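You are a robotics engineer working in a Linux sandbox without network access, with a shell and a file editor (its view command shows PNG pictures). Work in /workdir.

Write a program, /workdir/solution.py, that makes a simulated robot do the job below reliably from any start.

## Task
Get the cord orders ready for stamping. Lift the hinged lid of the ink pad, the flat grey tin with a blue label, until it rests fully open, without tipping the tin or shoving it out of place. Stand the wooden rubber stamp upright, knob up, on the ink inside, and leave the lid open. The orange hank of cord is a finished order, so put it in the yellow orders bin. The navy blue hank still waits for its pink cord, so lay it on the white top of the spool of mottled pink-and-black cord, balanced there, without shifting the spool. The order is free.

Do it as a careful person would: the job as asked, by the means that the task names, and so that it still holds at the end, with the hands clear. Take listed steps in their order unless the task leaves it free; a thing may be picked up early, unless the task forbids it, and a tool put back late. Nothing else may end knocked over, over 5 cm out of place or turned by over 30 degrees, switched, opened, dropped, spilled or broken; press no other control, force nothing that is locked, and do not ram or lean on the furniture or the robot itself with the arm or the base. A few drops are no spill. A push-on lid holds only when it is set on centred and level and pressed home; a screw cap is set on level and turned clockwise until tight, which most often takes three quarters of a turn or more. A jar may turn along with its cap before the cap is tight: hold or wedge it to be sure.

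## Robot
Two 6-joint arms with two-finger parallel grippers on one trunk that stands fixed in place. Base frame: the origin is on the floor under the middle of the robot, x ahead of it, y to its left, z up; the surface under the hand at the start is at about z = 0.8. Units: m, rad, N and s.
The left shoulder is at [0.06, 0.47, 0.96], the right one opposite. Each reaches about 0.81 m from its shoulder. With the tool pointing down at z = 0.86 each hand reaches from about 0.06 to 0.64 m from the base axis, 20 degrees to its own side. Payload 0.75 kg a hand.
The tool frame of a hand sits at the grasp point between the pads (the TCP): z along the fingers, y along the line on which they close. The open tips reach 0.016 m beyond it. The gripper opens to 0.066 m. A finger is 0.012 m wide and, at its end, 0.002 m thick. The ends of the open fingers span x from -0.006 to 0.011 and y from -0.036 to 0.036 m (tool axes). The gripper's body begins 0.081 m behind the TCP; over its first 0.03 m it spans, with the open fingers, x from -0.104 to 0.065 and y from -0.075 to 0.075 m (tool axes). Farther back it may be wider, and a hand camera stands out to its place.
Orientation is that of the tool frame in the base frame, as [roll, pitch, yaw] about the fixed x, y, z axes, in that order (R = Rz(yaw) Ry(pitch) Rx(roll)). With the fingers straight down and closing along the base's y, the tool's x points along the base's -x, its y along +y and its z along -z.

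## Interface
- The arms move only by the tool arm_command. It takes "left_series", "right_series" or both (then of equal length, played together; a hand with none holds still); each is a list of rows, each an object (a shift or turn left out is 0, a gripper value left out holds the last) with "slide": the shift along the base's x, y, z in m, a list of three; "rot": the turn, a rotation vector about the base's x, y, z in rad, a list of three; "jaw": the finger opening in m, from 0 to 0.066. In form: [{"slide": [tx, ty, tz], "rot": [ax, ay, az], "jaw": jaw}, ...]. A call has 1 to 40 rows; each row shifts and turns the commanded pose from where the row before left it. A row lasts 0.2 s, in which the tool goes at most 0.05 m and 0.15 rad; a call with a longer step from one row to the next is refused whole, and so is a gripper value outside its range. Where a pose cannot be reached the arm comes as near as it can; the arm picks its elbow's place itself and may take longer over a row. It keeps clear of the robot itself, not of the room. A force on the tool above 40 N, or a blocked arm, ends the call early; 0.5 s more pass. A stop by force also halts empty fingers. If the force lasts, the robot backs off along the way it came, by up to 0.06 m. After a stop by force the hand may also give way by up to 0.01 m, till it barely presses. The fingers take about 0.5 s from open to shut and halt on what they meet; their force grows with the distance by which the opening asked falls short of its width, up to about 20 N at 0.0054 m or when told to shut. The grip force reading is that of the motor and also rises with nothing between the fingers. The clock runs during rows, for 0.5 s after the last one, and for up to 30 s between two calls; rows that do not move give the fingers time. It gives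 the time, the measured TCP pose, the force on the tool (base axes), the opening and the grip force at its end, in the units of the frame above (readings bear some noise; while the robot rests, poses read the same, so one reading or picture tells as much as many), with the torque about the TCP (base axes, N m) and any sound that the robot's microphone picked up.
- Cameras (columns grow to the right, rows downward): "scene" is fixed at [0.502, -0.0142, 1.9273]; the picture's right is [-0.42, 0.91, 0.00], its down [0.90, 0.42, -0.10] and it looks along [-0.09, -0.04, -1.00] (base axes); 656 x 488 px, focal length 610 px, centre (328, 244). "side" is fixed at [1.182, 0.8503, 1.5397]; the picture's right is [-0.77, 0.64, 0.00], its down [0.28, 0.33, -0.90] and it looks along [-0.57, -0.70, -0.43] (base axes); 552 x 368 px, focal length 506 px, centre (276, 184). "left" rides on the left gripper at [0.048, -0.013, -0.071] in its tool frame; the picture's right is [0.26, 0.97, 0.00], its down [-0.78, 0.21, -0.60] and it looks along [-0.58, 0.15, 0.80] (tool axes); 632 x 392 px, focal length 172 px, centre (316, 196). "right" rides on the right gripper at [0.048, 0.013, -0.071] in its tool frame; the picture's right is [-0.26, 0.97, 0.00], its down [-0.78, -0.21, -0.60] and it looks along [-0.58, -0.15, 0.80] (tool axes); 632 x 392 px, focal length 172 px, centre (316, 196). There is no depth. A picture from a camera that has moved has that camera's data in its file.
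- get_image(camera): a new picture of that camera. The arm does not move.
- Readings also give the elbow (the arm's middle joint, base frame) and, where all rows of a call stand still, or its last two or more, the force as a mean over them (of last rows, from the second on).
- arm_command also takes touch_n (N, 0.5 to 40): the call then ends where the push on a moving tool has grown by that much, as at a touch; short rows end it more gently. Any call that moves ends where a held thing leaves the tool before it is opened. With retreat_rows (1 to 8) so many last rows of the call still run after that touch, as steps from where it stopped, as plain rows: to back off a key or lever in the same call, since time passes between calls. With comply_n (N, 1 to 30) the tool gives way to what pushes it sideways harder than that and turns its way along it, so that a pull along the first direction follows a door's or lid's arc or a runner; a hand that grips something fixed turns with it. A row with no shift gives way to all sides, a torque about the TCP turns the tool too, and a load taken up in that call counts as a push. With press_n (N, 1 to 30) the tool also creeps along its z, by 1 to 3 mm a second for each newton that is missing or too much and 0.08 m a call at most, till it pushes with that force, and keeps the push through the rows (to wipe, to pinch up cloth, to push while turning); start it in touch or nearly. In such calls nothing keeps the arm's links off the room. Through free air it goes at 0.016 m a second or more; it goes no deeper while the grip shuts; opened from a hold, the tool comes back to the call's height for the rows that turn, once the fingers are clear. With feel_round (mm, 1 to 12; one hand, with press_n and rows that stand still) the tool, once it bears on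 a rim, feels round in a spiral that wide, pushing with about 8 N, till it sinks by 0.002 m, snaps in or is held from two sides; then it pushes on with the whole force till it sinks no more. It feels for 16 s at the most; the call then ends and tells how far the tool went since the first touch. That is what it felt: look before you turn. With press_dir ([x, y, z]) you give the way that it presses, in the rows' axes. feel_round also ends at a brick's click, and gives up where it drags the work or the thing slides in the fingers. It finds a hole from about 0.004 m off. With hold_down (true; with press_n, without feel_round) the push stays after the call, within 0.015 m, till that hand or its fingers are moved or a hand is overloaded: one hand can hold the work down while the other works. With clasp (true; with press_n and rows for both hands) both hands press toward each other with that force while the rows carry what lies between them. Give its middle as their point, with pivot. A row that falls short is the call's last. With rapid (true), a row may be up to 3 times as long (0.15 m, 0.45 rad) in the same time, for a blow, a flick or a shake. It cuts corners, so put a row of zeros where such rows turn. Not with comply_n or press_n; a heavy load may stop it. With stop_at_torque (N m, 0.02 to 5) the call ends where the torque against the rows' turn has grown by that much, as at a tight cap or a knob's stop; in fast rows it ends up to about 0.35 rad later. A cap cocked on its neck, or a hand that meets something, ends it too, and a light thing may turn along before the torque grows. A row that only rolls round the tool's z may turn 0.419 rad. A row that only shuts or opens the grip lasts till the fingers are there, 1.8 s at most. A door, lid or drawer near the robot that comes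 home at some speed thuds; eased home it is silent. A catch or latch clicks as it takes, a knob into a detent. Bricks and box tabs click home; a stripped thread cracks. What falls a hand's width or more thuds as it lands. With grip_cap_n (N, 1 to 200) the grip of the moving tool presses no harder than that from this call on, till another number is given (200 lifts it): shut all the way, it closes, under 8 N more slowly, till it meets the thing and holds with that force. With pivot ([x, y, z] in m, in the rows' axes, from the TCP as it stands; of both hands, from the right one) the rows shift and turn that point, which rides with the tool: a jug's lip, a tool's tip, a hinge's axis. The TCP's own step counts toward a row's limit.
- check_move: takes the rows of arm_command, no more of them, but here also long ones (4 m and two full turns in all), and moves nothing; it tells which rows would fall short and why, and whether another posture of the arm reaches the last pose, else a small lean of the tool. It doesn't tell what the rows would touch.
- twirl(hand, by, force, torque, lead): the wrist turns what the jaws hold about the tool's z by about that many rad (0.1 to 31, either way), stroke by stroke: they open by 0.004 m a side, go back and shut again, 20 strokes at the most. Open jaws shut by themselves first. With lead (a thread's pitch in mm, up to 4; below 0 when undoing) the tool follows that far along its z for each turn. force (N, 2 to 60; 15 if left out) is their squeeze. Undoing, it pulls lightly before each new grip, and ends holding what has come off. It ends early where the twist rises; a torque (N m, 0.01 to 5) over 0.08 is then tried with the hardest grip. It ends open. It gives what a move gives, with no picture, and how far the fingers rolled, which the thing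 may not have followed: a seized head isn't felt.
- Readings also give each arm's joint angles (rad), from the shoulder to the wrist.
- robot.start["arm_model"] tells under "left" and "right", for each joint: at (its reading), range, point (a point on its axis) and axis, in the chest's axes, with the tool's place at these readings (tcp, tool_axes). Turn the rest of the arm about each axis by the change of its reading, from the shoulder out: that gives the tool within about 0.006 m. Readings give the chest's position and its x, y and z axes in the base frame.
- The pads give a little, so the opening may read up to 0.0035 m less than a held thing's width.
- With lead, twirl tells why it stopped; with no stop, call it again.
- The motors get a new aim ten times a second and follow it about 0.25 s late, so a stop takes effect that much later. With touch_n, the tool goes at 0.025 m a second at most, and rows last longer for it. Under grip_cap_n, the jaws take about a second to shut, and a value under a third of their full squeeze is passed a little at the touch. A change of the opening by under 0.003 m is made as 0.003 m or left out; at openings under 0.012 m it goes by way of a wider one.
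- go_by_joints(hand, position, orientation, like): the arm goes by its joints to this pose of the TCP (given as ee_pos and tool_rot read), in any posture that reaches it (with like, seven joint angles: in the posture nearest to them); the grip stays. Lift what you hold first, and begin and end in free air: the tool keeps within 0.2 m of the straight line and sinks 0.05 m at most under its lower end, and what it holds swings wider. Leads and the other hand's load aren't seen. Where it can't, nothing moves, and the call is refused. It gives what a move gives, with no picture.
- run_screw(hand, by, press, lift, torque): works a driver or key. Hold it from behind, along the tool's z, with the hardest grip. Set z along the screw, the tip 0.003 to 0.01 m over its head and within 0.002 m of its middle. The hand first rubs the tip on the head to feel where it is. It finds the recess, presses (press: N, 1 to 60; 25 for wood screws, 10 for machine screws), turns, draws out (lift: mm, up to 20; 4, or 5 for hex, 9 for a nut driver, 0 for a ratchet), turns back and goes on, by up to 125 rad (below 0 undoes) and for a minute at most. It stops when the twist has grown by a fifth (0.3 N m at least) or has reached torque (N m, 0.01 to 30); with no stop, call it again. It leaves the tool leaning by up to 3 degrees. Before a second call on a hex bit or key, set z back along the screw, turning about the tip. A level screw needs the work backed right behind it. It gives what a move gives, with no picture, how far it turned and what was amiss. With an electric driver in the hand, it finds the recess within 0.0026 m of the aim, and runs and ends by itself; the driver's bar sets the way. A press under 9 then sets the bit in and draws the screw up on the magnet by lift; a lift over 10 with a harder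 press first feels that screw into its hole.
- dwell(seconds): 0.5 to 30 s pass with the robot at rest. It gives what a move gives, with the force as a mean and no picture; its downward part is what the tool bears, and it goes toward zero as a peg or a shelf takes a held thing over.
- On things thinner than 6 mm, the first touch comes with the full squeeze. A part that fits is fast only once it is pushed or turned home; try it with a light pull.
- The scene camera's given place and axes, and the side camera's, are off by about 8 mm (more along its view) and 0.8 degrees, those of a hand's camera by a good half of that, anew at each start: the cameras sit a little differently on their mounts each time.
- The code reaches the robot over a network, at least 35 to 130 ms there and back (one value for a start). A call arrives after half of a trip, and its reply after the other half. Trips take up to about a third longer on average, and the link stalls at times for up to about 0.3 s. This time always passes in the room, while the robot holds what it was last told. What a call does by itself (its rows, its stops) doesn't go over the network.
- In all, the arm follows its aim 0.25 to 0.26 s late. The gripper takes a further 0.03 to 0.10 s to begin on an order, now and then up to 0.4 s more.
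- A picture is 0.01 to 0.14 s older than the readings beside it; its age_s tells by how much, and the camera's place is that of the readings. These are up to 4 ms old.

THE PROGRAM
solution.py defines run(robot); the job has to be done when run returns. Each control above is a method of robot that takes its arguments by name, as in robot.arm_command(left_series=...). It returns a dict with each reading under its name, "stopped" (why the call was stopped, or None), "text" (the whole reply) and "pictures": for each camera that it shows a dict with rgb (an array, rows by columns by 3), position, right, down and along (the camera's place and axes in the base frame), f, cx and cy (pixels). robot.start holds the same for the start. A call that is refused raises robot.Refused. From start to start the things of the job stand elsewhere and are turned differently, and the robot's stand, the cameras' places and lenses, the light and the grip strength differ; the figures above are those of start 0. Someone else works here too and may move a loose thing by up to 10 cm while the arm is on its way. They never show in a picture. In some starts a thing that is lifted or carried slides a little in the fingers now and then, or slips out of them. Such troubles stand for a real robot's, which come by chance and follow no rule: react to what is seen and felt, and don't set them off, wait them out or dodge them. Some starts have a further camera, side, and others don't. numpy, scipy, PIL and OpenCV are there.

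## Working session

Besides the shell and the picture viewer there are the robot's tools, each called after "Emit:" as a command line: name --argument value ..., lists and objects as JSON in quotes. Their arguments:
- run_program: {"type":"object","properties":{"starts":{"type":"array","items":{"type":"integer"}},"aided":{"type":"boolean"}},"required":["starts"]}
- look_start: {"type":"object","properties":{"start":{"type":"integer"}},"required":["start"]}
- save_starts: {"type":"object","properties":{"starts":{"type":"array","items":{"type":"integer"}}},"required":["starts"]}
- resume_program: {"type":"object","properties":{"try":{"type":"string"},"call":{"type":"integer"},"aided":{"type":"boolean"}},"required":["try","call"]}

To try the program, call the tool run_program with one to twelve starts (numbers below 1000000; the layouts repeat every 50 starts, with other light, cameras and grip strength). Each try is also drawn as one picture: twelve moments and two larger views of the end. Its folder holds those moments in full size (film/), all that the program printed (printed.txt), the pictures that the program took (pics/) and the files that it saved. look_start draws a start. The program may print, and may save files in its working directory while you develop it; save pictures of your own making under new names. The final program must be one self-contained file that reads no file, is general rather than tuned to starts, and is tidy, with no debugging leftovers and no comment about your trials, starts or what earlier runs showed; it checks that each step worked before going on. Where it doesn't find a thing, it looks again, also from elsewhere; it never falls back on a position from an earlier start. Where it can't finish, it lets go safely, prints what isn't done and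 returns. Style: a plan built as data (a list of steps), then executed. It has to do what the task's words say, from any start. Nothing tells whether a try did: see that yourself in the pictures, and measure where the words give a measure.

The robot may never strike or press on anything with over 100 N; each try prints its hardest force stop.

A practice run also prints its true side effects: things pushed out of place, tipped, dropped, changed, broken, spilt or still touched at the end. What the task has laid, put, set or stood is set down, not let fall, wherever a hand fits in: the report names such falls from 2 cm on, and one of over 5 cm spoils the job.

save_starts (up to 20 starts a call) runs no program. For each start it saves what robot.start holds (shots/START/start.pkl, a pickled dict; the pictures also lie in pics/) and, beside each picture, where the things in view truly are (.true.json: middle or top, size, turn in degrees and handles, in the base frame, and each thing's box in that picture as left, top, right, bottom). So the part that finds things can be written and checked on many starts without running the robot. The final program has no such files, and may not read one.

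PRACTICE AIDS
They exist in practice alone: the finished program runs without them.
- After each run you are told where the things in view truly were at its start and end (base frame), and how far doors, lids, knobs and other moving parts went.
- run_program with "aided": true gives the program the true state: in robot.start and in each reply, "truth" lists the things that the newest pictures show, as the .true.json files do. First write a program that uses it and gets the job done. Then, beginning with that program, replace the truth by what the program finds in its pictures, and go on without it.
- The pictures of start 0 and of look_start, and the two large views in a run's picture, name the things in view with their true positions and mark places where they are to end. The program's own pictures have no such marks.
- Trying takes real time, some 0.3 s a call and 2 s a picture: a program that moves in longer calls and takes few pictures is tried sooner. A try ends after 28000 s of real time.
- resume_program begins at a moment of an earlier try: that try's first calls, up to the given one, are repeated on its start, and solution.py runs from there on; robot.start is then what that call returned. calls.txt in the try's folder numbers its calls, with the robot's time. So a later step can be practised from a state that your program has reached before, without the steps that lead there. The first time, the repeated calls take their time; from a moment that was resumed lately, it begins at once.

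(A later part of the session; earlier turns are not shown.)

```bash
cd /workdir; mkdir -p dev; cat > dev/tab.py <<'E'
import pickle,json,glob,os,numpy as np
for s in range(50):
    if not os.path.exists(f'shots/{s}'): continue
    d=pickle.load(open(f'shots/{s}/start.pkl','rb'))
    T={}
    for f in glob.glob(f'shots/{s}/pics/*.true.json'):
        for t in json.load(open(f))['things']: T[t['name']]=t
    sc=[t['name'] for t in json.load(open(f'shots/{s}/pics/000_scene.true.json'))['things']]
    print('==',s,list(d['pictures']),d['left_ee_pos'],d['right_ee_pos'],d['arm_model']['left']['point'][0], d['pictures']['scene']['position'],d['pictures']['scene']['f'],d['pictures']['left']['f'])
    for n,t in T.items():
        print('   ',n[:14].ljust(14),t['centre'],t.get('size'),t.get('yaw'),t.get('tilt'),t.get('handles',''),t.get('pivot',''),t.get('shut_open',''),'' if n in sc else 'NOT IN SCENE')
E
python3 dev/tab.py | head -330
```

```text
== 0 ['scene', 'right', 'left', 'side'] [0.301, 0.1876, 1.1429] [0.2838, -0.0599, 1.1107] [0.06, 0.47, -0.048] [ 0.502  -0.0142  1.9273] 610.3 172.1
    ink pad's lid  [0.343, 0.091, 0.818] None None None [[0.339, 0.053, 0.818]] [0.346, 0.132, 0.817] [0.0, 130.0] 
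    rubber stamp   [0.469, 0.25, 0.839] [0.062, 0.032, 0.078] 72.0 0    
    ink pad        [0.343, 0.096, 0.808] [0.11, 0.076, 0.017] -5.0 0    
    orange hank of [0.519, -0.055, 0.815] [0.134, 0.029, 0.029] -12.0 0    
    order bin      [0.591, -0.221, 0.862] [0.15, 0.235, 0.125] 97.0 0 [[0.705, -0.207, 0.865]]   
    navy blue hank [0.4, 0.266, 0.815] [0.134, 0.029, 0.029] 85.0 0    
    pink camouflag [0.639, 0.081, 0.859] [0.092, 0.091, 0.118] -103.0 0    
    white cord spo [0.647, 0.216, 0.856] [0.1, 0.099, 0.112] -90.0 0    
== 1 ['scene', 'right', 'left', 'side'] [0.3035, 0.1828, 1.1121] [0.2801, -0.076, 1.1107] [0.06, 0.47, -0.048] [ 0.6162 -0.175   1.9194] 489.5 172.1
    ink pad's lid  [0.328, 0.024, 0.818] None None None [[0.293, 0.009, 0.818]] [0.366, 0.039, 0.817] [0.0, 130.0] 
    rubber stamp   [0.44, 0.213, 0.839] [0.062, 0.032, 0.078] -38.0 0    
    ink pad        [0.333, 0.026, 0.808] [0.11, 0.076, 0.017] -68.0 0    
    orange hank of [0.42, -0.176, 0.815] [0.134, 0.029, 0.029] 100.0 0    
    order bin      [0.605, -0.213, 0.862] [0.15, 0.235, 0.125] 92.0 0 [[0.719, -0.209, 0.865]]   
    navy blue hank [0.47, 0.379, 0.815] [0.134, 0.029, 0.029] 44.0 0    
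    pink camouflag [0.579, -0.046, 0.859] [0.092, 0.091, 0.118] 150.0 0    
    white cord spo [0.597, 0.216, 0.856] [0.1, 0.099, 0.112] -90.0 0    
    pink camouflag [0.534, -0.08, 0.804] None None None    
== 2 ['scene', 'right', 'left', 'side'] [0.3013, 0.1865, 1.1119] [0.2854, -0.0538, 1.1103] [0.06, 0.47, -0.048] [ 0.6273 -0.0186  2.2607] 670.4 172.1
    ink pad's lid  [0.302, 0.12, 0.818] None None None [[0.34, 0.117, 0.818]] [0.261, 0.123, 0.817] [0.0, 130.0] 
    rubber stamp   [0.411, 0.128, 0.839] [0.062, 0.032, 0.078] 118.0 0    
    ink pad        [0.297, 0.12, 0.808] [0.11, 0.076, 0.017] 86.0 0    
    orange hank of [0.326, -0.109, 0.815] [0.134, 0.029, 0.029] -84.0 0    
    order bin      [0.535, -0.163, 0.862] [0.15, 0.235, 0.125] 87.0 0 [[0.649, -0.169, 0.865]]   
    navy blue hank [0.371, 0.338, 0.815] [0.134, 0.029, 0.029] -71.0 0    
    pink camouflag [0.584, 0.137, 0.859] [0.092, 0.091, 0.118] 93.0 0    
    pink camouflag [0.531, 0.156, 0.804] None None None    
    white cord spo [0.597, 0.266, 0.856] [0.1, 0.099, 0.112] -90.0 0    
== 3 ['scene', 'right', 'left', 'side'] [0.2663, 0.1154, 1.1112] [0.2714, -0.1024, 1.1112] [0.06, 0.47, -0.048] [ 0.4839 -0.0064  1.9294] 608.9 172.1
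    ink pad's lid  [0.277, 0.054, 0.818] None None None [[0.288, 0.09, 0.818]] [0.264, 0.015, 0.817] [0.0, 130.0] 
    rubber stamp   [0.46, 0.209, 0.839] [0.062, 0.032, 0.078] 56.0 0    
    ink pad        [0.275, 0.049, 0.808] [0.11, 0.076, 0.017] 162.0 0    
    orange hank of [0.354, -0.197, 0.815] [0.134, 0.029, 0.029] -91.0 0    
    order bin      [0.545, -0.228, 0.862] [0.15, 0.235, 0.125] -86.0 0 [[0.431, -0.235, 0.865]]   
    navy blue hank [0.306, 0.251, 0.815] [0.134, 0.029, 0.029] 77.0 0    
    pink camouflag [0.569, -0.027, 0.859] [0.092, 0.091, 0.118] 78.0 0    
    pink camouflag [0.523, 0.006, 0.804] None None None    
    white cord spo [0.597, 0.216, 0.856] [0.1, 0.099, 0.112] -90.0 0    
== 4 ['scene', 'right', 'left', 'side'] [0.2646, 0.1203, 1.1115] [0.2586, -0.1325, 1.111] [0.06, 0.47, -0.048] [ 0.4911 -0.1502  1.9111] 536.1 172.1
    ink pad's lid  [0.418, 0.005, 0.818] None None None [[0.382, 0.018, 0.818]] [0.457, -0.009, 0.817] [0.0, 130.0] 
    rubber stamp   [0.357, 0.126, 0.839] [0.062, 0.032, 0.078] -113.0 0    
    ink pad        [0.423, 0.003, 0.808] [0.11, 0.076, 0.017] -110.0 0    
    orange hank of [0.292, -0.086, 0.815] [0.134, 0.029, 0.029] -120.0 0    
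    order bin      [0.552, -0.261, 0.862] [0.15, 0.235, 0.125] 95.0 0 [[0.666, -0.251, 0.865]]   
    navy blue hank [0.464, 0.322, 0.815] [0.134, 0.029, 0.029] -160.0 0    
    pink camouflag [0.55, -0.087, 0.859] [0.092, 0.091, 0.118] -177.0 0    
    pink camouflag [0.531, -0.14, 0.804] None None None    
    white cord spo [0.597, 0.166, 0.856] [0.1, 0.099, 0.112] -90.0 0    
== 5 ['scene', 'right', 'left', 'side'] [0.2825, 0.0663, 1.1102] [0.3031, -0.1843, 1.1525] [0.06, 0.47, -0.0481] [ 0.5937 -0.0083  1.8876] 644.5 172.1
    ink pad's lid  [0.393, -0.078, 0.818] None None None [[0.386, -0.041, 0.818]] [0.401, -0.118, 0.817] [0.0, 130.0] 
    rubber stamp   [0.443, 0.049, 0.839] [0.062, 0.032, 0.078] 15.0 0    
    ink pad        [0.394, -0.083, 0.808] [0.11, 0.076, 0.017] -169.0 0    
    orange hank of [0.331, -0.211, 0.815] [0.134, 0.029, 0.029] 138.0 0    
    order bin      [0.584, -0.202, 0.862] [0.15, 0.235, 0.125] -179.0 0 [[0.583, -0.088, 0.865]]   
    navy blue hank [0.493, 0.289, 0.815] [0.134, 0.029, 0.029] 53.0 0    
    pink camouflag [0.619, 0.031, 0.859] [0.092, 0.091, 0.118] -89.0 0    
== 6 ['scene', 'right', 'left', 'side'] [0.2923, 0.2003, 1.1119] [0.2765, -0.088, 1.1109] [0.06, 0.47, -0.0481] [ 0.5701 -0.0038  1.9381] 618.4 172.1
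    ink pad's lid  [0.448, 0.103, 0.818] None None None [[0.485, 0.094, 0.818]] [0.408, 0.113, 0.817] [0.0, 130.0] 
    rubber stamp   [0.33, 0.141, 0.839] [0.062, 0.032, 0.078] -8.0 0    
    ink pad        [0.443, 0.104, 0.808] [0.11, 0.076, 0.017] 76.0 0    
    orange hank of [0.357, -0.054, 0.815] [0.134, 0.029, 0.029] -110.0 0    
    order bin      [0.628, -0.194, 0.862] [0.15, 0.235, 0.125] -57.0 0 [[0.532, -0.257, 0.865]]   
    navy blue hank [0.383, 0.276, 0.815] [0.134, 0.029, 0.029] -103.0 0    
    pink camouflag [0.592, 0.024, 0.859] [0.092, 0.091, 0.118] 18.0 0    
    white cord spo [0.597, 0.216, 0.856] [0.1, 0.099, 0.112] -90.0 0    
    pink camouflag [0.597, 0.08, 0.804] None None None    
== 7 ['scene', 'right', 'left', 'side'] [0.2737, 0.0973, 1.1113] [0.264, -0.1211, 1.1111] [0.06, 0.47, -0.0481] [4.1320e-01 1.8000e-03 1.9408e+00] 594.9 172.1
    ink pad's lid  [0.294, 0.002, 0.818] None None None [[0.259, -0.011, 0.818]] [0.333, 0.016, 0.817] [0.0, 130.0] 
    rubber stamp   [0.5, 0.177, 0.839] [0.062, 0.032, 0.078] -15.0 0    
    ink pad        [0.299, 0.004, 0.808] [0.11, 0.076, 0.017] -70.0 0    
    orange hank of [0.457, -0.141, 0.815] [0.134, 0.029, 0.029] 175.0 0    
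    order bin      [0.55, -0.28, 0.862] [0.15, 0.235, 0.125] -90.0 0 [[0.435, -0.28, 0.865]]   
    navy blue hank [0.359, 0.236, 0.815] [0.134, 0.029, 0.029] -143.0 0    
    pink camouflag [0.579, 0.038, 0.859] [0.092, 0.091, 0.118] -51.0 0    
    white cord spo [0.597, 0.166, 0.856] [0.1, 0.099, 0.112] -90.0 0    
== 8 ['scene', 'right', 'left', 'side'] [0.2996, 0.1895, 1.1417] [0.3009, -0.4698, 1.1582] [0.06, 0.47, -0.048] [0.6014 0.0701 1.9176] 559.7 172.1
    ink pad's lid  [0.366, 0.098, 0.818] None None None [[0.403, 0.104, 0.818]] [0.326, 0.091, 0.817] [0.0, 130.0] 
    rubber stamp   [0.49, 0.245, 0.839] [0.062, 0.032, 0.078] -65.0 0    
    ink pad        [0.361, 0.097, 0.808] [0.11, 0.076, 0.017] 100.0 0    
    orange hank of [0.304, -0.109, 0.815] [0.134, 0.029, 0.029] 150.0 0    
    order bin      [0.608, -0.109, 0.862] [0.15, 0.235, 0.125] 100.0 0 [[0.721, -0.089, 0.865]]   
    navy blue hank [0.457, 0.368, 0.815] [0.134, 0.029, 0.029] 8.0 0    
    pink camouflag [0.561, 0.093, 0.859] [0.092, 0.091, 0.118] 138.0 0    
    pink camouflag [0.51, 0.069, 0.804] None None None    
    scale's gram a [0.563, -0.441, 0.838] None None None [[0.563, -0.441, 0.841]]  [0.0, 0.004] 
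    white cord spo [0.597, 0.266, 0.856] [0.1, 0.099, 0.112] -90.0 0    
    scale's ZERO k [0.563, -0.413, 0.838] None None None [[0.563, -0.413, 0.841]]  [0.0, 0.004] 
    scale's ON key [0.563, -0.385, 0.838] None None None [[0.563, -0.385, 0.841]]  [0.0, 0.004] 
== 9 ['scene', 'right', 'left', 'side'] [0.2891, 0.2056, 1.112] [0.2806, -0.0754, 1.11] [0.06, 0.47, -0.048] [0.5584 0.301  2.2099] 670.4 172.1
    ink pad's lid  [0.31, 0.064, 0.818] None None None [[0.344, 0.081, 0.818]] [0.273, 0.046, 0.817] [0.0, 130.0] 
    rubber stamp   [0.313, 0.236, 0.839] [0.062, 0.032, 0.078] 96.0 0    
    ink pad        [0.305, 0.062, 0.808] [0.11, 0.076, 0.017] 116.0 0    
    orange hank of [0.309, -0.049, 0.815] [0.134, 0.029, 0.029] 169.0 0    
    order bin      [0.587, -0.141, 0.862] [0.15, 0.235, 0.125] 177.0 0 [[0.593, -0.027, 0.865]]   
    navy blue hank [0.436, 0.242, 0.815] [0.134, 0.029, 0.029] 160.0 0    
    pink camouflag [0.587, 0.138, 0.859] [0.092, 0.091, 0.118] 62.0 0    
    pink camouflag [0.544, 0.169, 0.804] None None None    
    white cord spo [0.597, 0.266, 0.856] [0.1, 0.099, 0.112] -90.0 0    
== 10 ['scene', 'right', 'left', 'side'] [0.3232, 0.2665, 1.1127] [0.2766, -0.0879, 1.1103] [0.06, 0.47, -0.048] [0.4178 0.212  1.9383] 528.3 172.1
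    ink pad's lid  [0.454, 0.1, 0.818] None None None [[0.491, 0.11, 0.818]] [0.414, 0.089, 0.817] [0.0, 130.0] 
    rubber stamp   [0.401, 0.192, 0.839] [0.062, 0.032, 0.078] -2.0 0    
    ink pad        [0.449, 0.098, 0.808] [0.11, 0.076, 0.017] 105.0 0    
    orange hank of [0.434, -0.018, 0.815] [0.134, 0.029, 0.029] 20.0 0    
    order bin      [0.631, -0.173, 0.862] [0.15, 0.235, 0.125] -99.0 0 [[0.518, -0.156, 0.865]]   
    navy blue hank [0.371, 0.365, 0.815] [0.134, 0.029, 0.029] -44.0 0    
    pink camouflag [0.6, 0.06, 0.859] [0.092, 0.091, 0.118] -34.0 0    
    white cord spo [0.647, 0.266, 0.856] [0.1, 0.099, 0.112] -90.0 0    
== 11 ['scene', 'right', 'left', 'side'] [0.2609, 0.1268, 1.1112] [0.2772, -0.0866, 1.1107] [0.06, 0.47, -0.048] [0.4338 0.0708 1.9771] 523.6 172.1
    ink pad's lid  [0.303, 0.037, 0.818] None None None [[0.269, 0.053, 0.818]] [0.341, 0.02, 0.817] [0.0, 130.0] 
    rubber stamp   [0.424, 0.122, 0.839] [0.062, 0.032, 0.078] 96.0 0    
    ink pad        [0.308, 0.035, 0.808] [0.11, 0.076, 0.017] -115.0 0    
    orange hank of [0.34, -0.102, 0.815] [0.134, 0.029, 0.029] 17.0 0    
    order bin      [0.58, -0.252, 0.862] [0.15, 0.235, 0.125] -2.0 0 [[0.577, -0.367, 0.865]]   
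    navy blue hank [0.393, 0.335, 0.815] [0.134, 0.029, 0.029] 56.0 0    
    pink camouflag [0.573, -0.011, 0.859] [0.092, 0.091, 0.118] 173.0 0    
    pink camouflag [0.545, -0.06, 0.804] None None None    
    white cord spo [0.597, 0.166, 0.856] [0.1, 0.099, 0.112] -90.0 0    
== 12 ['scene', 'right', 'left', 'side'] [0.272, 0.1019, 1.1111] [0.3134, -0.1667, 1.1111] [0.06, 0.47, -0.048] [ 0.5576 -0.0564  1.913 ] 484.7 172.1
    ink pad's lid  [0.333, -0.009, 0.818] None None None [[0.295, -0.013, 0.818]] [0.374, -0.005, 0.817] [0.0, 130.0] 
    rubber stamp   [0.412, 0.156, 0.839] [0.062, 0.032, 0.078] 167.0 0    
    ink pad        [0.338, -0.009, 0.808] [0.11, 0.076, 0.017] -84.0 0    
    orange hank of [0.388, -0.183, 0.815] [0.134, 0.029, 0.029] -1.0 0    
    order bin      [0.626, -0.187, 0.862] [0.15, 0.235, 0.125] -105.0 0 [[0.515, -0.158, 0.865]]   
    navy blue hank [0.3, 0.178, 0.815] [0.134, 0.029, 0.029] 43.0 0    
    pink camouflag [0.555, 0.057, 0.859] [0.092, 0.091, 0.118] 83.0 0    
    pink camouflag [0.507, 0.086, 0.804] None None None    
    white cord spo [0.597, 0.216, 0.856] [0.1, 0.099, 0.112] -90.0 0    
== 13 ['scene', 'right', 'left', 'side'] [0.2919, 0.201, 1.1117] [0.2837, -0.0619, 1.1102] [0.06, 0.47, -0.048] [0.6723 0.1489 1.9011] 575.4 172.1
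    ink pad's lid  [0.34, 0.014, 0.818] None None None [[0.356, -0.02, 0.818]] [0.323, 0.052, 0.817] [0.0, 130.0] 
    rubber stamp   [0.365, 0.312, 0.839] [0.062, 0.032, 0.078] -180.0 0    
    ink pad        [0.338, 0.019, 0.808] [0.11, 0.076, 0.017] 24.0 0    
    orange hank of [0.285, -0.094, 0.815] [0.134, 0.029, 0.029] 18.0 0    
    order bin      [0.55, -0.23, 0.862] [0.15, 0.235, 0.125] -90.0 0 [[0.436, -0.23, 0.865]]   
    navy blue hank [0.476, 0.357, 0.815] [0.134, 0.029, 0.029] -95.0 0    
    pink camouflag [0.547, 0.022, 0.859] [0.092, 0.091, 0.118] 22.0 0    
    white cord spo [0.597, 0.216, 0.856] [0.1, 0.099, 0.112] -90.0 0    
    pink camouflag [0.549, 0.078, 0.804] None None None    
== 14 ['scene', 'right', 'left', 'side'] [0.2667, 0.1148, 1.1111] [0.2642, -0.1198, 1.1359] [0.06, 0.47, -0.048] [ 0.6724 -0.0789  1.9264] 498.4 172.1
    ink pad's lid  [0.396, -0.013, 0.818] None None None [[0.405, -0.05, 0.818]] [0.386, 0.027, 0.817] [0.0, 130.0] 
    rubber stamp   [0.44, 0.164, 0.839] [0.062, 0.032, 0.078] -88.0 0    
    ink pad        [0.395, -0.008, 0.808] [0.11, 0.076, 0.017] 13.0 0    
    orange hank of [0.399, -0.187, 0.815] [0.134, 0.029, 0.029] -116.0 0    
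    order bin      [0.621, -0.236, 0.862] [0.15, 0.235, 0.125] -94.0 0 [[0.507, -0.229, 0.865]]   
    navy blue hank [0.472, 0.39, 0.815] [0.134, 0.029, 0.029] -20.0 0    
    pink camouflag [0.561, 0.081, 0.859] [0.092, 0.091, 0.118] 115.0 0    
    pink camouflag [0.505, 0.08, 0.804] None None None    
    white cord spo [0.597, 0.216, 0.856] [0.1, 0.099, 0.112] -90.0 0    
== 15 ['scene', 'right', 'left', 'side'] [0.2729, 0.0991, 1.1105] [0.304, -0.1826, 1.1122] [0.06, 0.47, -0.0481] [0.4818 0.1975 1.9561] 547.8 172.1
    ink pad's lid  [0.409, -0.049, 0.818] None None None [[0.437, -0.075, 0.818]] [0.379, -0.021, 0.817] [0.0, 130.0] 
    rubber stamp   [0.4, 0.101, 0.839] [0.062, 0.032, 0.078] 5.0 0    
    ink pad        [0.406, -0.046, 0.808] [0.11, 0.076, 0.017] 47.0 0    
    orange hank of [0.415, -0.187, 0.815] [0.134, 0.029, 0.029] -42.0 0    
    order bin      [0.648, -0.314, 0.862] [0.15, 0.235, 0.125] -84.0 0 [[0.534, -0.326, 0.865]]   
    navy blue hank [0.405, 0.277, 0.815] [0.134, 0.029, 0.029] 69.0 0    
    pink camouflag [0.556, -0.031, 0.859] [0.092, 0.091, 0.118] 138.0 0    
    white cord spo [0.597, 0.116, 0.856] [0.1, 0.099, 0.112] -90.0 0    
== 16 ['scene', 'right', 'left', 'side'] [0.2728, 0.0999, 1.1109] [0.2616, -0.1247, 1.1118] [0.06, 0.47, -0.0481] [ 0.7011 -0.132   1.8179] 548.4 172.1
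    ink pad's lid  [0.414, 0.01, 0.818] None None None [[0.379, 0.023, 0.818]] [0.453, -0.004, 0.817] [0.0, 130.0] 
    rubber stamp   [0.337, 0.137, 0.839] [0.062, 0.032, 0.078] 100.0 0    
    ink pad        [0.419, 0.008, 0.808] [0.11, 0.076, 0.017] -110.0 0    
    orange hank of [0.278, -0.173, 0.815] [0.134, 0.029, 0.029] -22.0 0    
    order bin      [0.541, -0.207, 0.862] [0.15, 0.235, 0.125] 95.0 0 [[0.655, -0.197, 0.865]]   
    navy blue hank [0.332, 0.252, 0.815] [0.134, 0.029, 0.029] -146.0 0    
    pink camouflag [0.55, -0.045, 0.859] [0.092, 0.091, 0.118] -17.0 0    
    white cord spo [0.597, 0.216, 0.856] [0.1, 0.099, 0.112] -90.0 0    
    pink camouflag [0.586, -0.002, 0.804] None None None    
== 17 ['scene', 'right', 'left', 'side'] [0.2952, 0.1959, 1.1553] [0.2887, -0.0348, 1.112] [0.06, 0.47, -0.0481] [0.716  0.0478 1.8875] 576.1 172.1
    ink pad's lid  [0.424, 0.13, 0.818] None None None [[0.46, 0.142, 0.818]] [0.385, 0.117, 0.817] [0.0, 130.0] 
    rubber stamp   [0.372, 0.28, 0.839] [0.062, 0.032, 0.078] 108.0 0    
    ink pad        [0.419, 0.128, 0.808] [0.11, 0.076, 0.017] 109.0 0    
    orange hank of [0.419, -0.138, 0.815] [0.134, 0.029, 0.029] 88.0 0    
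    order bin      [0.611, -0.167, 0.862] [0.15, 0.235, 0.125] 89.0 0 [[0.725, -0.17, 0.865]]   
    navy blue hank [0.385, 0.387, 0.815] [0.134, 0.029, 0.029] 13.0 0    
    pink camouflag [0.593, 0.06, 0.859] [0.092, 0.091, 0.118] 34.0 0    
== 18 ['scene', 'right', 'left', 'side'] [0.2818, 0.0728, 1.1323] [0.2625, -0.1227, 1.1117] [0.06, 0.47, -0.0481] [ 0.6992 -0.0753  1.9117] 488.7 172.1
    ink pad's lid  [0.344, -0.018, 0.818] None None None [[0.363, 0.014, 0.818]] [0.323, -0.054, 0.817] [0.0, 130.0] 
    rubber stamp   [0.438, 0.123, 0.839] [0.062, 0.032, 0.078] 41.0 0    
    ink pad        [0.341, -0.023, 0.808] [0.11, 0.076, 0.017] 150.0 0    
    orange hank of [0.392, -0.259, 0.815] [0.134, 0.029, 0.029] -173.0 0    
    order bin      [0.631, -0.24, 0.862] [0.15, 0.235, 0.125] -78.0 0 [[0.519, -0.264, 0.865]]   
    navy blue hank [0.434, 0.26, 0.815] [0.134, 0.029, 0.029] 26.0 0    
    pink camouflag [0.54, 0.011, 0.859] [0.092, 0.091, 0.118] 163.0 0    
    pink camouflag [0.504, -0.032, 0.804] None None None    
    white cord spo [0.597, 0.166, 0.856] [0.1, 0.099, 0.112] -90.0 0    
== 19 ['scene', 'right', 'left', 'side'] [0.2721, 0.1024, 1.1108] [0.2617, -0.1247, 1.1112] [0.06, 0.47, -0.0481] [ 0.6587 -0.0499  1.9217] 568.7 172.1
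    ink pad's lid  [0.407, 0.02, 0.818] None None None [[0.415, 0.057, 0.818]] [0.397, -0.02, 0.817] [0.0, 130.0] 
    rubber stamp   [0.347, 0.136, 0.839] [0.062, 0.032, 0.078] 36.0 0    
    ink pad        [0.406, 0.015, 0.808] [0.11, 0.076, 0.017] 167.0 0    
    orange hank of [0.42, -0.247, 0.815] [0.134, 0.029, 0.029] -124.0 0    
    order bin      [0.613, -0.273, 0.862] [0.15, 0.235, 0.125] -85.0 0 [[0.499, -0.283, 0.865]]   
    navy blue hank [0.536, 0.329, 0.815] [0.134, 0.029, 0.029] 11.0 0    
    pink camouflag [0.608, -0.023, 0.859] [0.092, 0.091, 0.118] -140.0 0    
== 20 ['scene', 'right', 'left', 'side'] [0.2571, 0.134, 1.1114] [0.2662, -0.1152, 1.1116] [0.06, 0.47, -0.048] [0.6142 0.0822 1.9162] 542.4 172.1
    ink pad's lid  [0.43, 0.016, 0.818] None None None [[0.399, -0.005, 0.818]] [0.465, 0.039, 0.817] [0.0, 130.0] 
    rubber stamp   [0.31, 0.168, 0.839] [0.062, 0.032, 0.078] -23.0 0    
    ink pad        [0.435, 0.019, 0.808] [0.11, 0.076, 0.017] -56.0 0    
    orange hank of [0.397, -0.226, 0.815] [0.134, 0.029, 0.029] -112.0 0    
    order bin      [0.581, -0.295, 0.862] [0.15, 0.235, 0.125] -93.0 0 [[0.467, -0.29, 0.865]]   
    navy blue hank [0.46, 0.324, 0.815] [0.134, 0.029, 0.029] 168.0 0    
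    pink camouflag [0.564, -0.028, 0.859] [0.092, 0.091, 0.118] 91.0 0    
    pink camouflag [0.513, -0.005, 0.804] None None None    
    white cord spo [0.597, 0.166, 0.856] [0.1, 0.099, 0.112] -90.0 0    
== 21 ['scene', 'right', 'left', 'side'] [0.2737, 0.0977, 1.1116] [0.2599, -0.1285, 1.1119] [0.06, 0.47, -0.048] [0.5787 0.1061 1.8909] 670.4 172.1
    ink pad's lid  [0.347, -0.071, 0.818] None None None [[0.365, -0.105, 0.818]] [0.329, -0.034, 0.817] [0.0, 130.0] 
    rubber stamp   [0.42, 0.197, 0.839] [0.062, 0.032, 0.078] 4.0 0    
    ink pad        [0.345, -0.066, 0.808] [0.11, 0.076, 0.017] 27.0 0    
    orange hank of [0.515, -0.076, 0.815] [0.134, 0.029, 0.029] -48.0 0    
    order bin      [0.55, -0.23, 0.862] [0.15, 0.235, 0.125] -90.0 0 [[0.435, -0.23, 0.865]]   
    navy blue hank [0.315, 0.258, 0.815] [0.134, 0.029, 0.029] -77.0 0    
    pink camouflag [0.546, 0.07, 0.859] [0.092, 0.091, 0.118] -38.0 0    
    white cord spo [0.597, 0.216, 0.856] [0.1, 0.099, 0.112] -90.0 0    
    pink camouflag [0.595, 0.097, 0.804] None None None    
== 22 ['scene', 'right', 'left', 'side'] [0.2858, 0.2091, 1.1124] [0.2825, -0.0664, 1.1107] [0.06, 0.47, -0.048] [0.7048 0.2237 1.8537] 648.8 172.1
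    ink pad's lid  [0.413, 0.053, 0.818] None None None [[0.411, 0.015, 0.818]] [0.414, 0.094, 0.817] [0.0, 130.0] 
    rubber stamp   [0.292, 0.19, 0.839] [0.062, 0.032, 0.078] -55.0 0    
    ink pad        [0.413, 0.058, 0.808] [0.11, 0.076, 0.017] -2.0 0    
    orange hank of [0.279, -0.05, 0.815] [0.134, 0.029, 0.029] -35.0 0    
    order bin      [0.528, -0.202, 0.862] [0.15, 0.235, 0.125] -89.0 0 [[0.413, -0.203, 0.865]]   
    navy blue hank [0.312, 0.384, 0.815] [0.134, 0.029, 0.029] -135.0 0    
    pink camouflag [0.568, 0.061, 0.859] [0.092, 0.091, 0.118] 14.0 0    
    white cord spo [0.597, 0.266, 0.856] [0.1, 0.099, 0.112] -90.0 0    
    pink camouflag [0.577, 0.116, 0.804] None None None    
== 23 ['scene', 'right', 'left', 'side'] [0.3091, 0.1738, 1.1113] [0.275, -0.0928, 1.1104] [0.06, 0.47, -0.048] [0.5936 0.0404 1.9267] 547.0 172.1
    ink pad's lid  [0.399, 0.026, 0.818] None None None [[0.436, 0.034, 0.818]] [0.359, 0.017, 0.817] [0.0, 130.0] 
    rubber stamp   [0.309, 0.137, 0.839] [0.062, 0.032, 0.078] -5.0 0    
    ink pad        [0.394, 0.024, 0.808] [0.11, 0.076, 0.017] 103.0 0    
    orange hank of [0.303, -0.141, 0.815] [0.134, 0.029, 0.029] -43.0 0    
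    order bin      [0.604, -0.148, 0.862] [0.15, 0.235, 0.125] -70.0 0 [[0.497, -0.188, 0.865]]   
    navy blue hank [0.364, 0.314, 0.815] [0.134, 0.029, 0.029] -96.0 0    
    pink camouflag [0.55, 0.141, 0.859] [0.092, 0.091, 0.118] -99.0 0    
    white cord spo [0.597, 0.266, 0.856] [0.1, 0.099, 0.112] -90.0 0    
    pink camouflag [0.597, 0.111, 0.804] None None None    
== 24 ['scene', 'right', 'left', 'side'] [0.2815, 0.0714, 1.1104] [0.3121, -0.1677, 1.1384] [0.06, 0.47, -0.0481] [ 0.7245 -0.1795  1.8213] 521.3 172.1
    ink pad's lid  [0.374, -0.025, 0.818] None None None [[0.342, -0.006, 0.818]] [0.409, -0.047, 0.817] [0.0, 130.0] 
    rubber stamp   [0.284, 0.133, 0.839] [0.062, 0.032, 0.078] -60.0 0    
    ink pad        [0.379, -0.028, 0.808] [0.11, 0.076, 0.017] -122.0 0    
    orange hank of [0.334, -0.264, 0.815] [0.134, 0.029, 0.029] 177.0 0    
    order bin      [0.572, -0.299, 0.862] [0.15, 0.235, 0.125] -90.0 0 [[0.457, -0.3, 0.865]]   
    navy blue hank [0.428, 0.123, 0.815] [0.134, 0.029, 0.029] -136.0 0    
    pink camouflag [0.543, -0.104, 0.859] [0.092, 0.091, 0.118] -87.0 0    
    white cord spo [0.597, 0.166, 0.856] [0.1, 0.099, 0.112] -90.0 0    
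    pink camouflag [0.596, -0.123, 0.804] None None None    
== 25 ['scene', 'right', 'left', 'side'] [0.2749, 0.0926, 1.1113] [0.308, -0.1757, 1.1118] [0.06, 0.47, -0.048] [ 0.6755 -0.068   1.8849] 670.4 172.1
    ink pad's lid  [0.463, -0.043, 0.818] None None None [[0.476, -0.008, 0.818]] [0.449, -0.082, 0.817] [0.0, 130.0] 
    rubber stamp   [0.323, 0.103, 0.839] [0.062, 0.032, 0.078] -69.0 0    
    ink pad        [0.461, -0.048, 0.808] [0.11, 0.076, 0.017] 159.0 0    
    orange hank of [0.39, -0.186, 0.815] [0.134, 0.029, 0.029] 159.0 0    
    order bin      [0.634, -0.291, 0.862] [0.15, 0.235, 0.125] -72.0 0 [[0.525, -0.326, 0.865]]   
    navy blue hank [0.395, 0.146, 0.815] [0.134, 0.029, 0.029] -79.0 0    
    pink camouflag [0.603, -0.021, 0.859] [0.092, 0.091, 0.118] -88.0 0    
    white cord spo [0.597, 0.116, 0.856] [0.1, 0.099, 0.112] -90.0 0    
== 26 ['scene', 'right', 'left', 'side'] [0.274, 0.0969, 1.1104] [0.2667, -0.1154, 1.1114] [0.06, 0.47, -0.0481] [ 0.5312 -0.2021  1.8721] 513.3 172.1
    ink pad's lid  [0.465, -0.032, 0.818] None None None [[0.469, -0.07, 0.818]] [0.461, 0.009, 0.817] [0.0, 130.0] 
    rubber stamp   [0.513, 0.087, 0.839] [0.062, 0.032, 0.078] -118.0 0    
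    ink pad        [0.465, -0.027, 0.808] [0.11, 0.076, 0.017] 5.0 0    
    orange hank of [0.412, -0.267, 0.815] [0.134, 0.029, 0.029] -83.0 0    
    order bin      [0.592, -0.264, 0.862] [0.15, 0.235, 0.125] 98.0 0 [[0.705, -0.247, 0.865]]   
    navy blue hank [0.507, 0.209, 0.815] [0.134, 0.029, 0.029] -53.0 0    
    pink camouflag [0.621, -0.064, 0.859] [0.092, 0.091, 0.118] 146.0 0    
== 27 ['scene', 'right', 'left', 'side'] [0.2631, 0.1235, 1.1344] [0.2683, -0.1095, 1.1117] [0.06, 0.47, -0.048] [0.3965 0.2188 1.9019] 502.6 172.1
    ink pad's lid  [0.491, -0.021, 0.818] None None None [[0.528, -0.014, 0.818]] [0.451, -0.028, 0.817] [0.0, 130.0] 
    rubber stamp   [0.312, 0.292, 0.839] [0.062, 0.032, 0.078] 141.0 0    
    ink pad        [0.486, -0.021, 0.808] [0.11, 0.076, 0.017] 100.0 0    
    orange hank of [0.334, -0.109, 0.815] [0.134, 0.029, 0.029] -171.0 0    
    order bin      [0.55, -0.18, 0.862] [0.15, 0.235, 0.125] -90.0 0 [[0.435, -0.18, 0.865]]   
    navy blue hank [0.351, 0.397, 0.815] [0.134, 0.029, 0.029] 158.0 0    
    pink camouflag [0.549, 0.114, 0.859] [0.092, 0.091, 0.118] 25.0 0    
    pink camouflag [0.547, 0.17, 0.804] None None None    
== 28 ['scene', 'right', 'left', 'side'] [0.2994, 0.1902, 1.1116] [0.2877, -0.0395, 1.1105] [0.06, 0.47, -0.048] [0.5437 0.0913 1.8916] 641.3 172.1
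    ink pad's lid  [0.435, 0.063, 0.818] None None None [[0.458, 0.093, 0.818]] [0.41, 0.03, 0.817] [0.0, 130.0] 
    rubber stamp   [0.457, 0.243, 0.839] [0.062, 0.032, 0.078] 1.0 0    
    ink pad        [0.432, 0.058, 0.808] [0.11, 0.076, 0.017] 143.0 0    
    orange hank of [0.305, -0.046, 0.815] [0.134, 0.029, 0.029] 175.0 0    
    order bin      [0.521, -0.171, 0.862] [0.15, 0.235, 0.125] -97.0 0 [[0.407, -0.157, 0.865]]   
    navy blue hank [0.328, 0.345, 0.815] [0.134, 0.029, 0.029] 106.0 0    
    pink camouflag [0.603, 0.126, 0.859] [0.092, 0.091, 0.118] -5.0 0    
    white cord spo [0.597, 0.266, 0.856] [0.1, 0.099, 0.112] -90.0 0    
    pink camouflag [0.629, 0.176, 0.804] None None None    
== 29 ['scene', 'right', 'left', 'side'] [0.262, 0.1261, 1.1116] [0.2802, -0.0759, 1.1111] [0.06, 0.47, -0.048] [0.4109 0.1093 1.9097] 515.9 172.1
    ink pad's lid  [0.41, 0.073, 0.818] None None None [[0.42, 0.109, 0.818]] [0.399, 0.033, 0.817] [0.0, 130.0] 
    rubber stamp   [0.298, 0.261, 0.839] [0.062, 0.032, 0.078] 66.0 0    
    ink pad        [0.408, 0.068, 0.808] [0.11, 0.076, 0.017] 165.0 0    
    orange hank of [0.329, -0.105, 0.815] [0.134, 0.029, 0.029] -143.0 0    
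    order bin      [0.566, -0.233, 0.862] [0.15, 0.235, 0.125] 82.0 0 [[0.679, -0.249, 0.865]]   
    navy blue hank [0.486, 0.269, 0.815] [0.134, 0.029, 0.029] -95.0 0    
    pink camouflag [0.559, -0.045, 0.859] [0.092, 0.091, 0.118] 80.0 0    
    pink camouflag [0.512, -0.015, 0.804] None None None    
    white cord spo [0.597, 0.216, 0.856] [0.1, 0.099, 0.112] -90.0 0    
== 30 ['scene', 'right', 'left', 'side'] [0.2787, 0.0807, 1.1103] [0.3135, -0.1661, 1.1116] [0.06, 0.47, -0.0481] [ 0.5406 -0.1033  1.9045] 670.4 172.1
    ink pad's lid  [0.424, -0.058, 0.818] None None None [[0.386, -0.063, 0.818]] [0.465, -0.051, 0.817] [0.0, 130.0] 
    rubber stamp   [0.332, 0.061, 0.839] [0.062, 0.032, 0.078] 160.0 0    
    ink pad        [0.429, -0.057, 0.808] [0.11, 0.076, 0.017] -81.0 0    
    orange hank of [0.279, -0.17, 0.815] [0.134, 0.029, 0.029] -68.0 0    
    order bin      [0.55, -0.33, 0.862] [0.15, 0.235, 0.125] -90.0 0 [[0.436, -0.33, 0.865]]   
    navy blue hank [0.369, 0.237, 0.815] [0.134, 0.029, 0.029] -23.0 0    
    pink camouflag [0.601, -0.064, 0.859] [0.092, 0.091, 0.118] -173.0 0    
    white cord spo [0.597, 0.116, 0.856] [0.1, 0.099, 0.112] -90.0 0    
    pink camouflag [0.585, -0.118, 0.804] None None None    
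== 31 ['scene', 'right', 'left', 'side'] [0.3021, 0.1862, 1.1114] [0.2743, -0.0959, 1.1106] [0.06, 0.47, -0.048] [0.4909 0.0075 1.9826] 606.6 172.1
    ink pad's lid  [0.27, 0.021, 0.818] None None None [[0.276, -0.016, 0.818]] [0.263, 0.061, 0.817] [0.0, 130.0] 
    rubber stamp   [0.371, 0.177, 0.839] [0.062, 0.032, 0.078] -58.0 0    
    ink pad        [0.269, 0.026, 0.808] [0.11, 0.076, 0.017] 10.0 0    
    orange hank of [0.373, -0.105, 0.815] [0.134, 0.029, 0.029] 45.0 0    
    order bin      [0.62, -0.234, 0.862] [0.15, 0.235, 0.125] 97.0 0 [[0.734, -0.219, 0.865]]   
    navy blue hank [0.311, 0.302, 0.815] [0.134, 0.029, 0.029] 94.0 0    
    pink camouflag [0.596, 0.091, 0.859] [0.092, 0.091, 0.118] 176.0 0    
    white cord spo [0.597, 0.216, 0.856] [0.1, 0.099, 0.112] -90.0 0    
    pink camouflag [0.57, 0.041, 0.804] None None None    
== 32 ['scene', 'right', 'left', 'side'] [0.2795, 0.0786, 1.1105] [0.3124, -0.1667, 1.1385] [0.06, 0.47, -0.048] [0.6226 0.0355 1.8653] 670.4 172.1
    ink pad's lid  [0.413, -0.043, 0.818] None None None [[0.414, -0.005, 0.818]] [0.412, -0.084, 0.817] [0.0, 130.0] 
    rubber stamp   [0.278, 0.206, 0.839] [0.062, 0.032, 0.078] -59.0 0    
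    ink pad        [0.413, -0.048, 0.808] [0.11, 0.076, 0.017] 179.0 0    
    orange hank of [0.361, -0.187, 0.815] [0.134, 0.029, 0.029] -171.0 0    
    order bin      [0.597, -0.227, 0.862] [0.15, 0.235, 0.125] -102.0 0 [[0.485, -0.204, 0.865]]   
    navy blue hank [0.395, 0.178, 0.815] [0.134, 0.029, 0.029] 85.0 0    
    pink camouflag [0.567, 0.075, 0.859] [0.092, 0.091, 0.118] -121.0 0    
    white cord spo [0.597, 0.216, 0.856] [0.1, 0.099, 0.112] -90.0 0    
    pink camouflag [0.599, 0.029, 0.804] None None None    
== 33 ['scene', 'right', 'left', 'side'] [0.3171, 0.2728, 1.1126] [0.2865, -0.049, 1.1103] [0.06, 0.47, -0.048] [0.5875 0.0811 1.9466] 607.4 172.1
    ink pad's lid  [0.319, 0.056, 0.818] None None None [[0.317, 0.018, 0.818]] [0.321, 0.097, 0.817] [0.0, 130.0] 
    rubber stamp   [0.37, 0.209, 0.839] [0.062, 0.032, 0.078] 61.0 0    
    ink pad        [0.319, 0.061, 0.808] [0.11, 0.076, 0.017] -2.0 0    
    orange hank of [0.472, 0.051, 0.815] [0.134, 0.029, 0.029] -93.0 0    
    order bin      [0.61, -0.139, 0.862] [0.15, 0.235, 0.125] 9.0 0 [[0.627, -0.252, 0.865]]   
    navy blue hank [0.479, 0.404, 0.815] [0.134, 0.029, 0.029] 85.0 0    
    pink camouflag [0.581, 0.099, 0.859] [0.092, 0.091, 0.118] -58.0 0    
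    white cord spo [0.597, 0.266, 0.856] [0.1, 0.099, 0.112] -90.0 0    
== 34 ['scene', 'right', 'left', 'side'] [0.2692, 0.1093, 1.1116] [0.2772, -0.0862, 1.1111] [0.06, 0.47, -0.048] [0.5138 0.0294 1.9148] 556.4 172.1
    ink pad's lid  [0.326, -0.01, 0.818] None None None [[0.305, -0.041, 0.818]] [0.349, 0.025, 0.817] [0.0, 130.0] 
```

```bash
cd /workdir; cat > dev/mont.py <<'E'
import sys,cv2,numpy as np
def mont(ims,cols):
    h=max(i.shape[0] for i in ims);w=max(i.shape[1] for i in ims)
    rows=(len(ims)+cols-1)//cols
    M=np.zeros((rows*h,cols*w,3),np.uint8)
    for k,i in enumerate(ims):
        if i.ndim==2: i=np.dstack([i]*3)
        M[k//cols*h:k//cols*h+i.shape[0],k%cols*w:k%cols*w+i.shape[1]]=i
    return M
if __name__=='__main__':
    cv2.imwrite(sys.argv[1],mont([cv2.imread(f) for f in sys.argv[3:]],int(sys.argv[2])))
E
python3 dev/mont.py /tmp/m.png 3 shots/{0,1,2,3,4,5,6,7,8}/pics/000_scene.png
```

```text
(no output)
```

View /tmp/m.png

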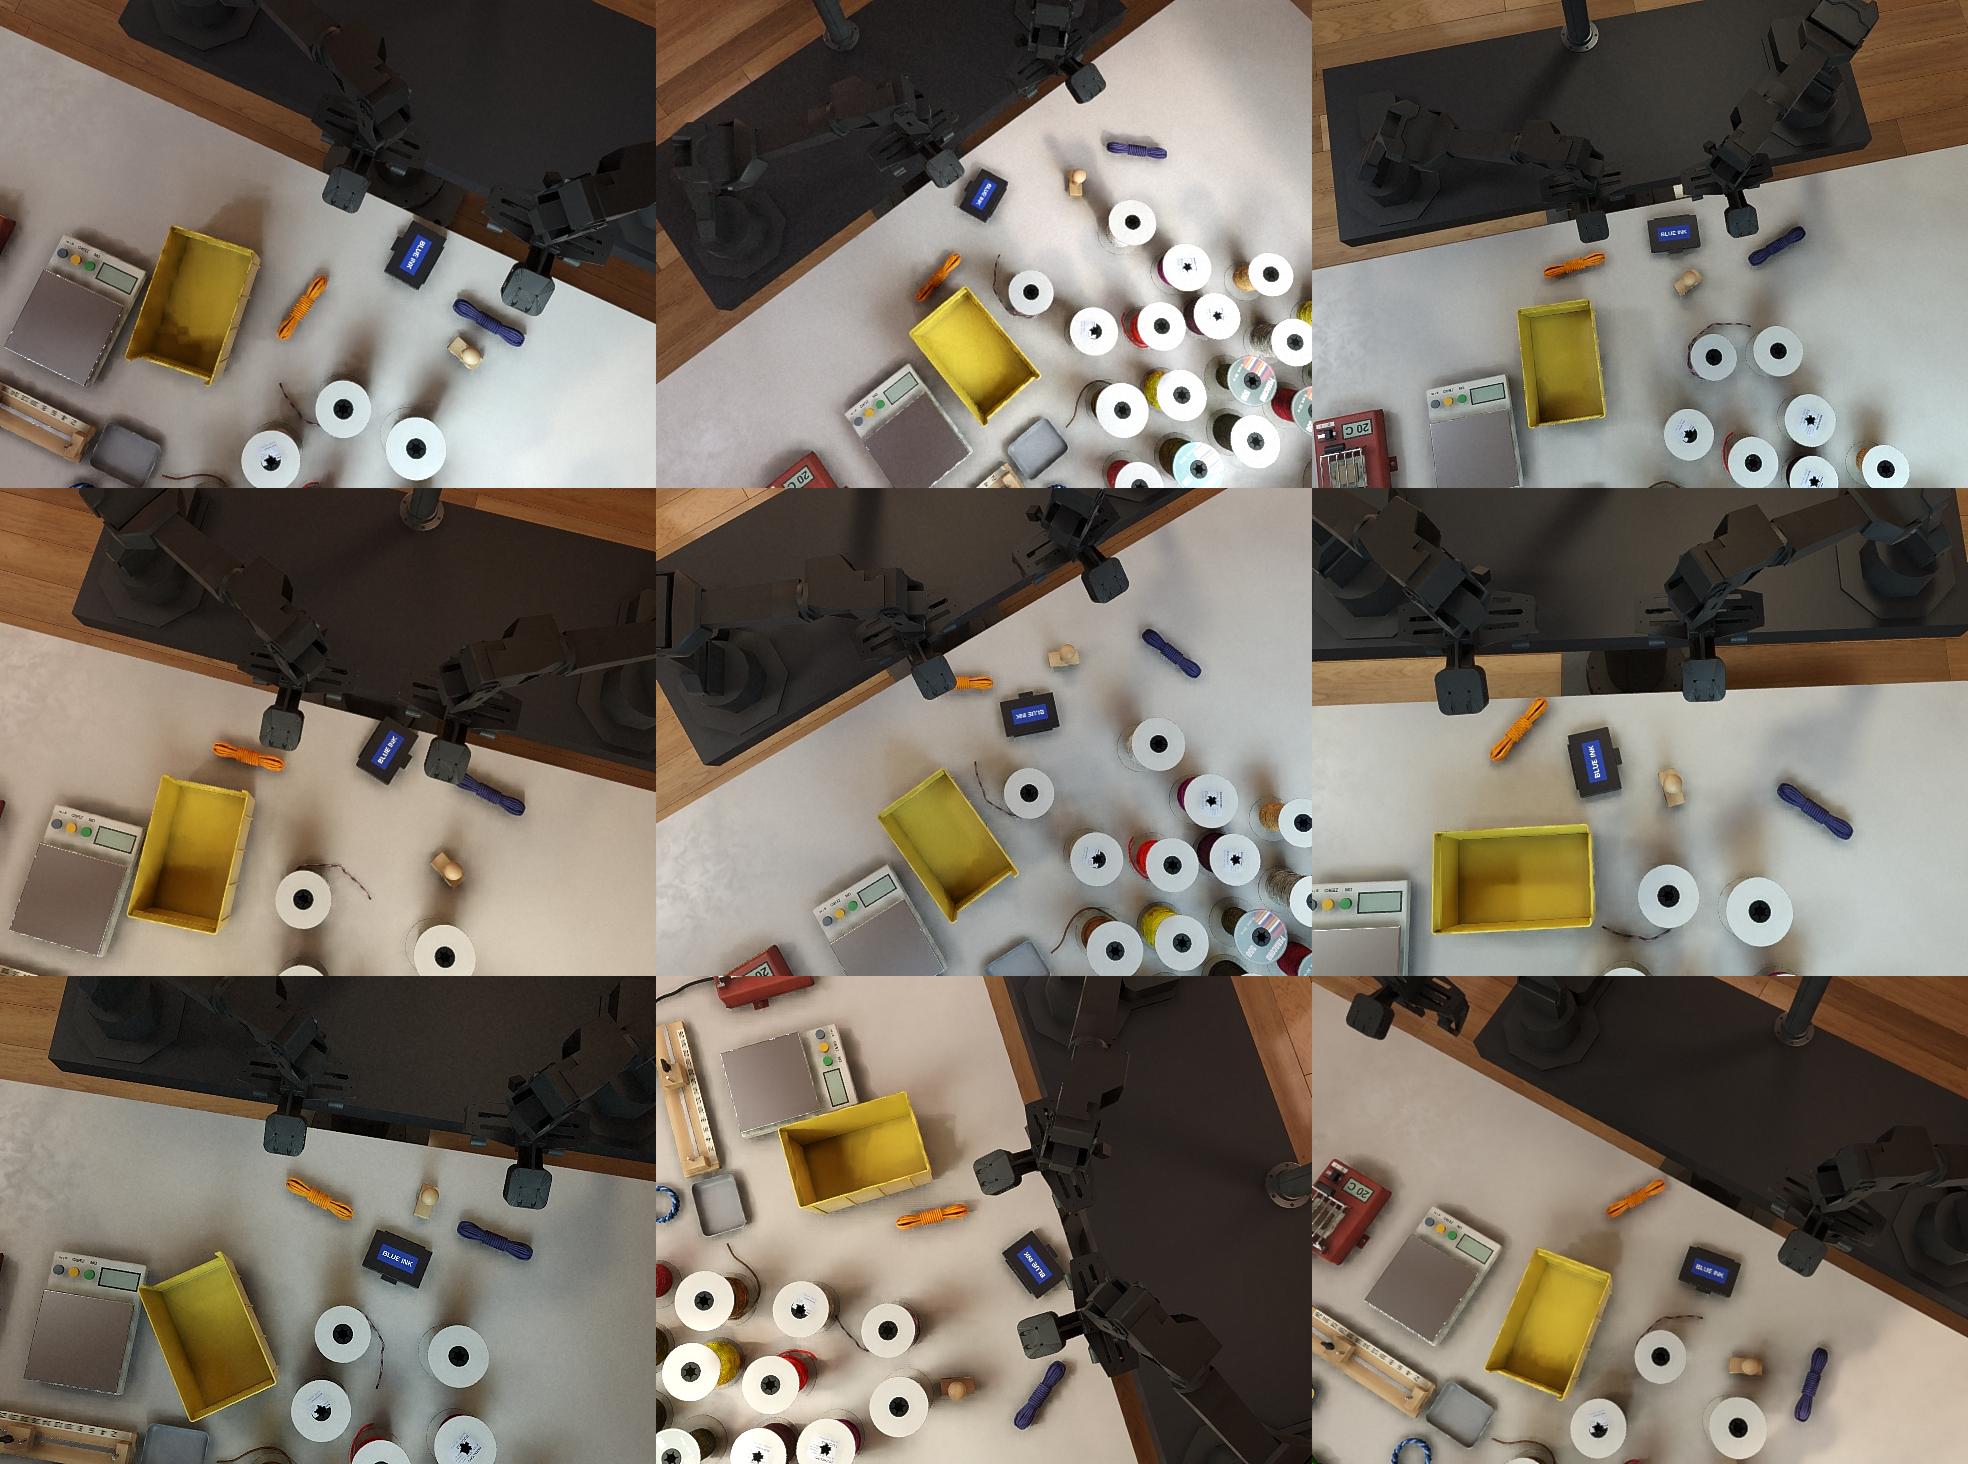

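```bash
cd /workdir; cat > dev/crop.py <<'E'
import sys,cv2,json,numpy as np
sys.path.insert(0,'dev')
from mont import mont
def crops(name,cam,starts,pad=14,size=320):
    out=[]
    for s in starts:
        try: T=json.load(open(f'shots/{s}/pics/000_{cam}.true.json'))['things']
        except: continue
        im=cv2.imread(f'shots/{s}/pics/000_{cam}.png')
        for t in T:
            if t['name']==name:
                l,tp,r,b=t['box'];cx=(l+r)//2;cy=(tp+b)//2;h=max(r-l,b-tp)//2+pad
                c=cv2.getRectSubPix(im,(2*h,2*h),(cx,cy))
                c=cv2.resize(c,(size,size),interpolation=cv2.INTER_CUBIC)
                c=(255*(c/255.)**0.7).astype(np.uint8)
                cv2.putText(c,f'{s}',(3,15),0,.5,(0,255,0))
                out.append(c)
    return out
if __name__=='__main__':
    o=crops("ink pad",'scene',range(5))+crops("ink pad",'side',range(15))[:10]+crops("ink pad",'left',range(5))[:5]+crops("rubber stamp",'side',range(5))
    cv2.imwrite('/tmp/m.png',mont(o,5))
E
python3 dev/crop.py; python3 dev/mont.py /tmp/m2.png 3 shots/{1,2,3}/pics/000_left.png shots/{1,2,3}/pics/000_right.png shots/{1,2,3,4,5,6}/pics/000_side.png; python3 dev/tab.py | grep == | cut -c1-60 | grep -vc side
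```

```text
0
```

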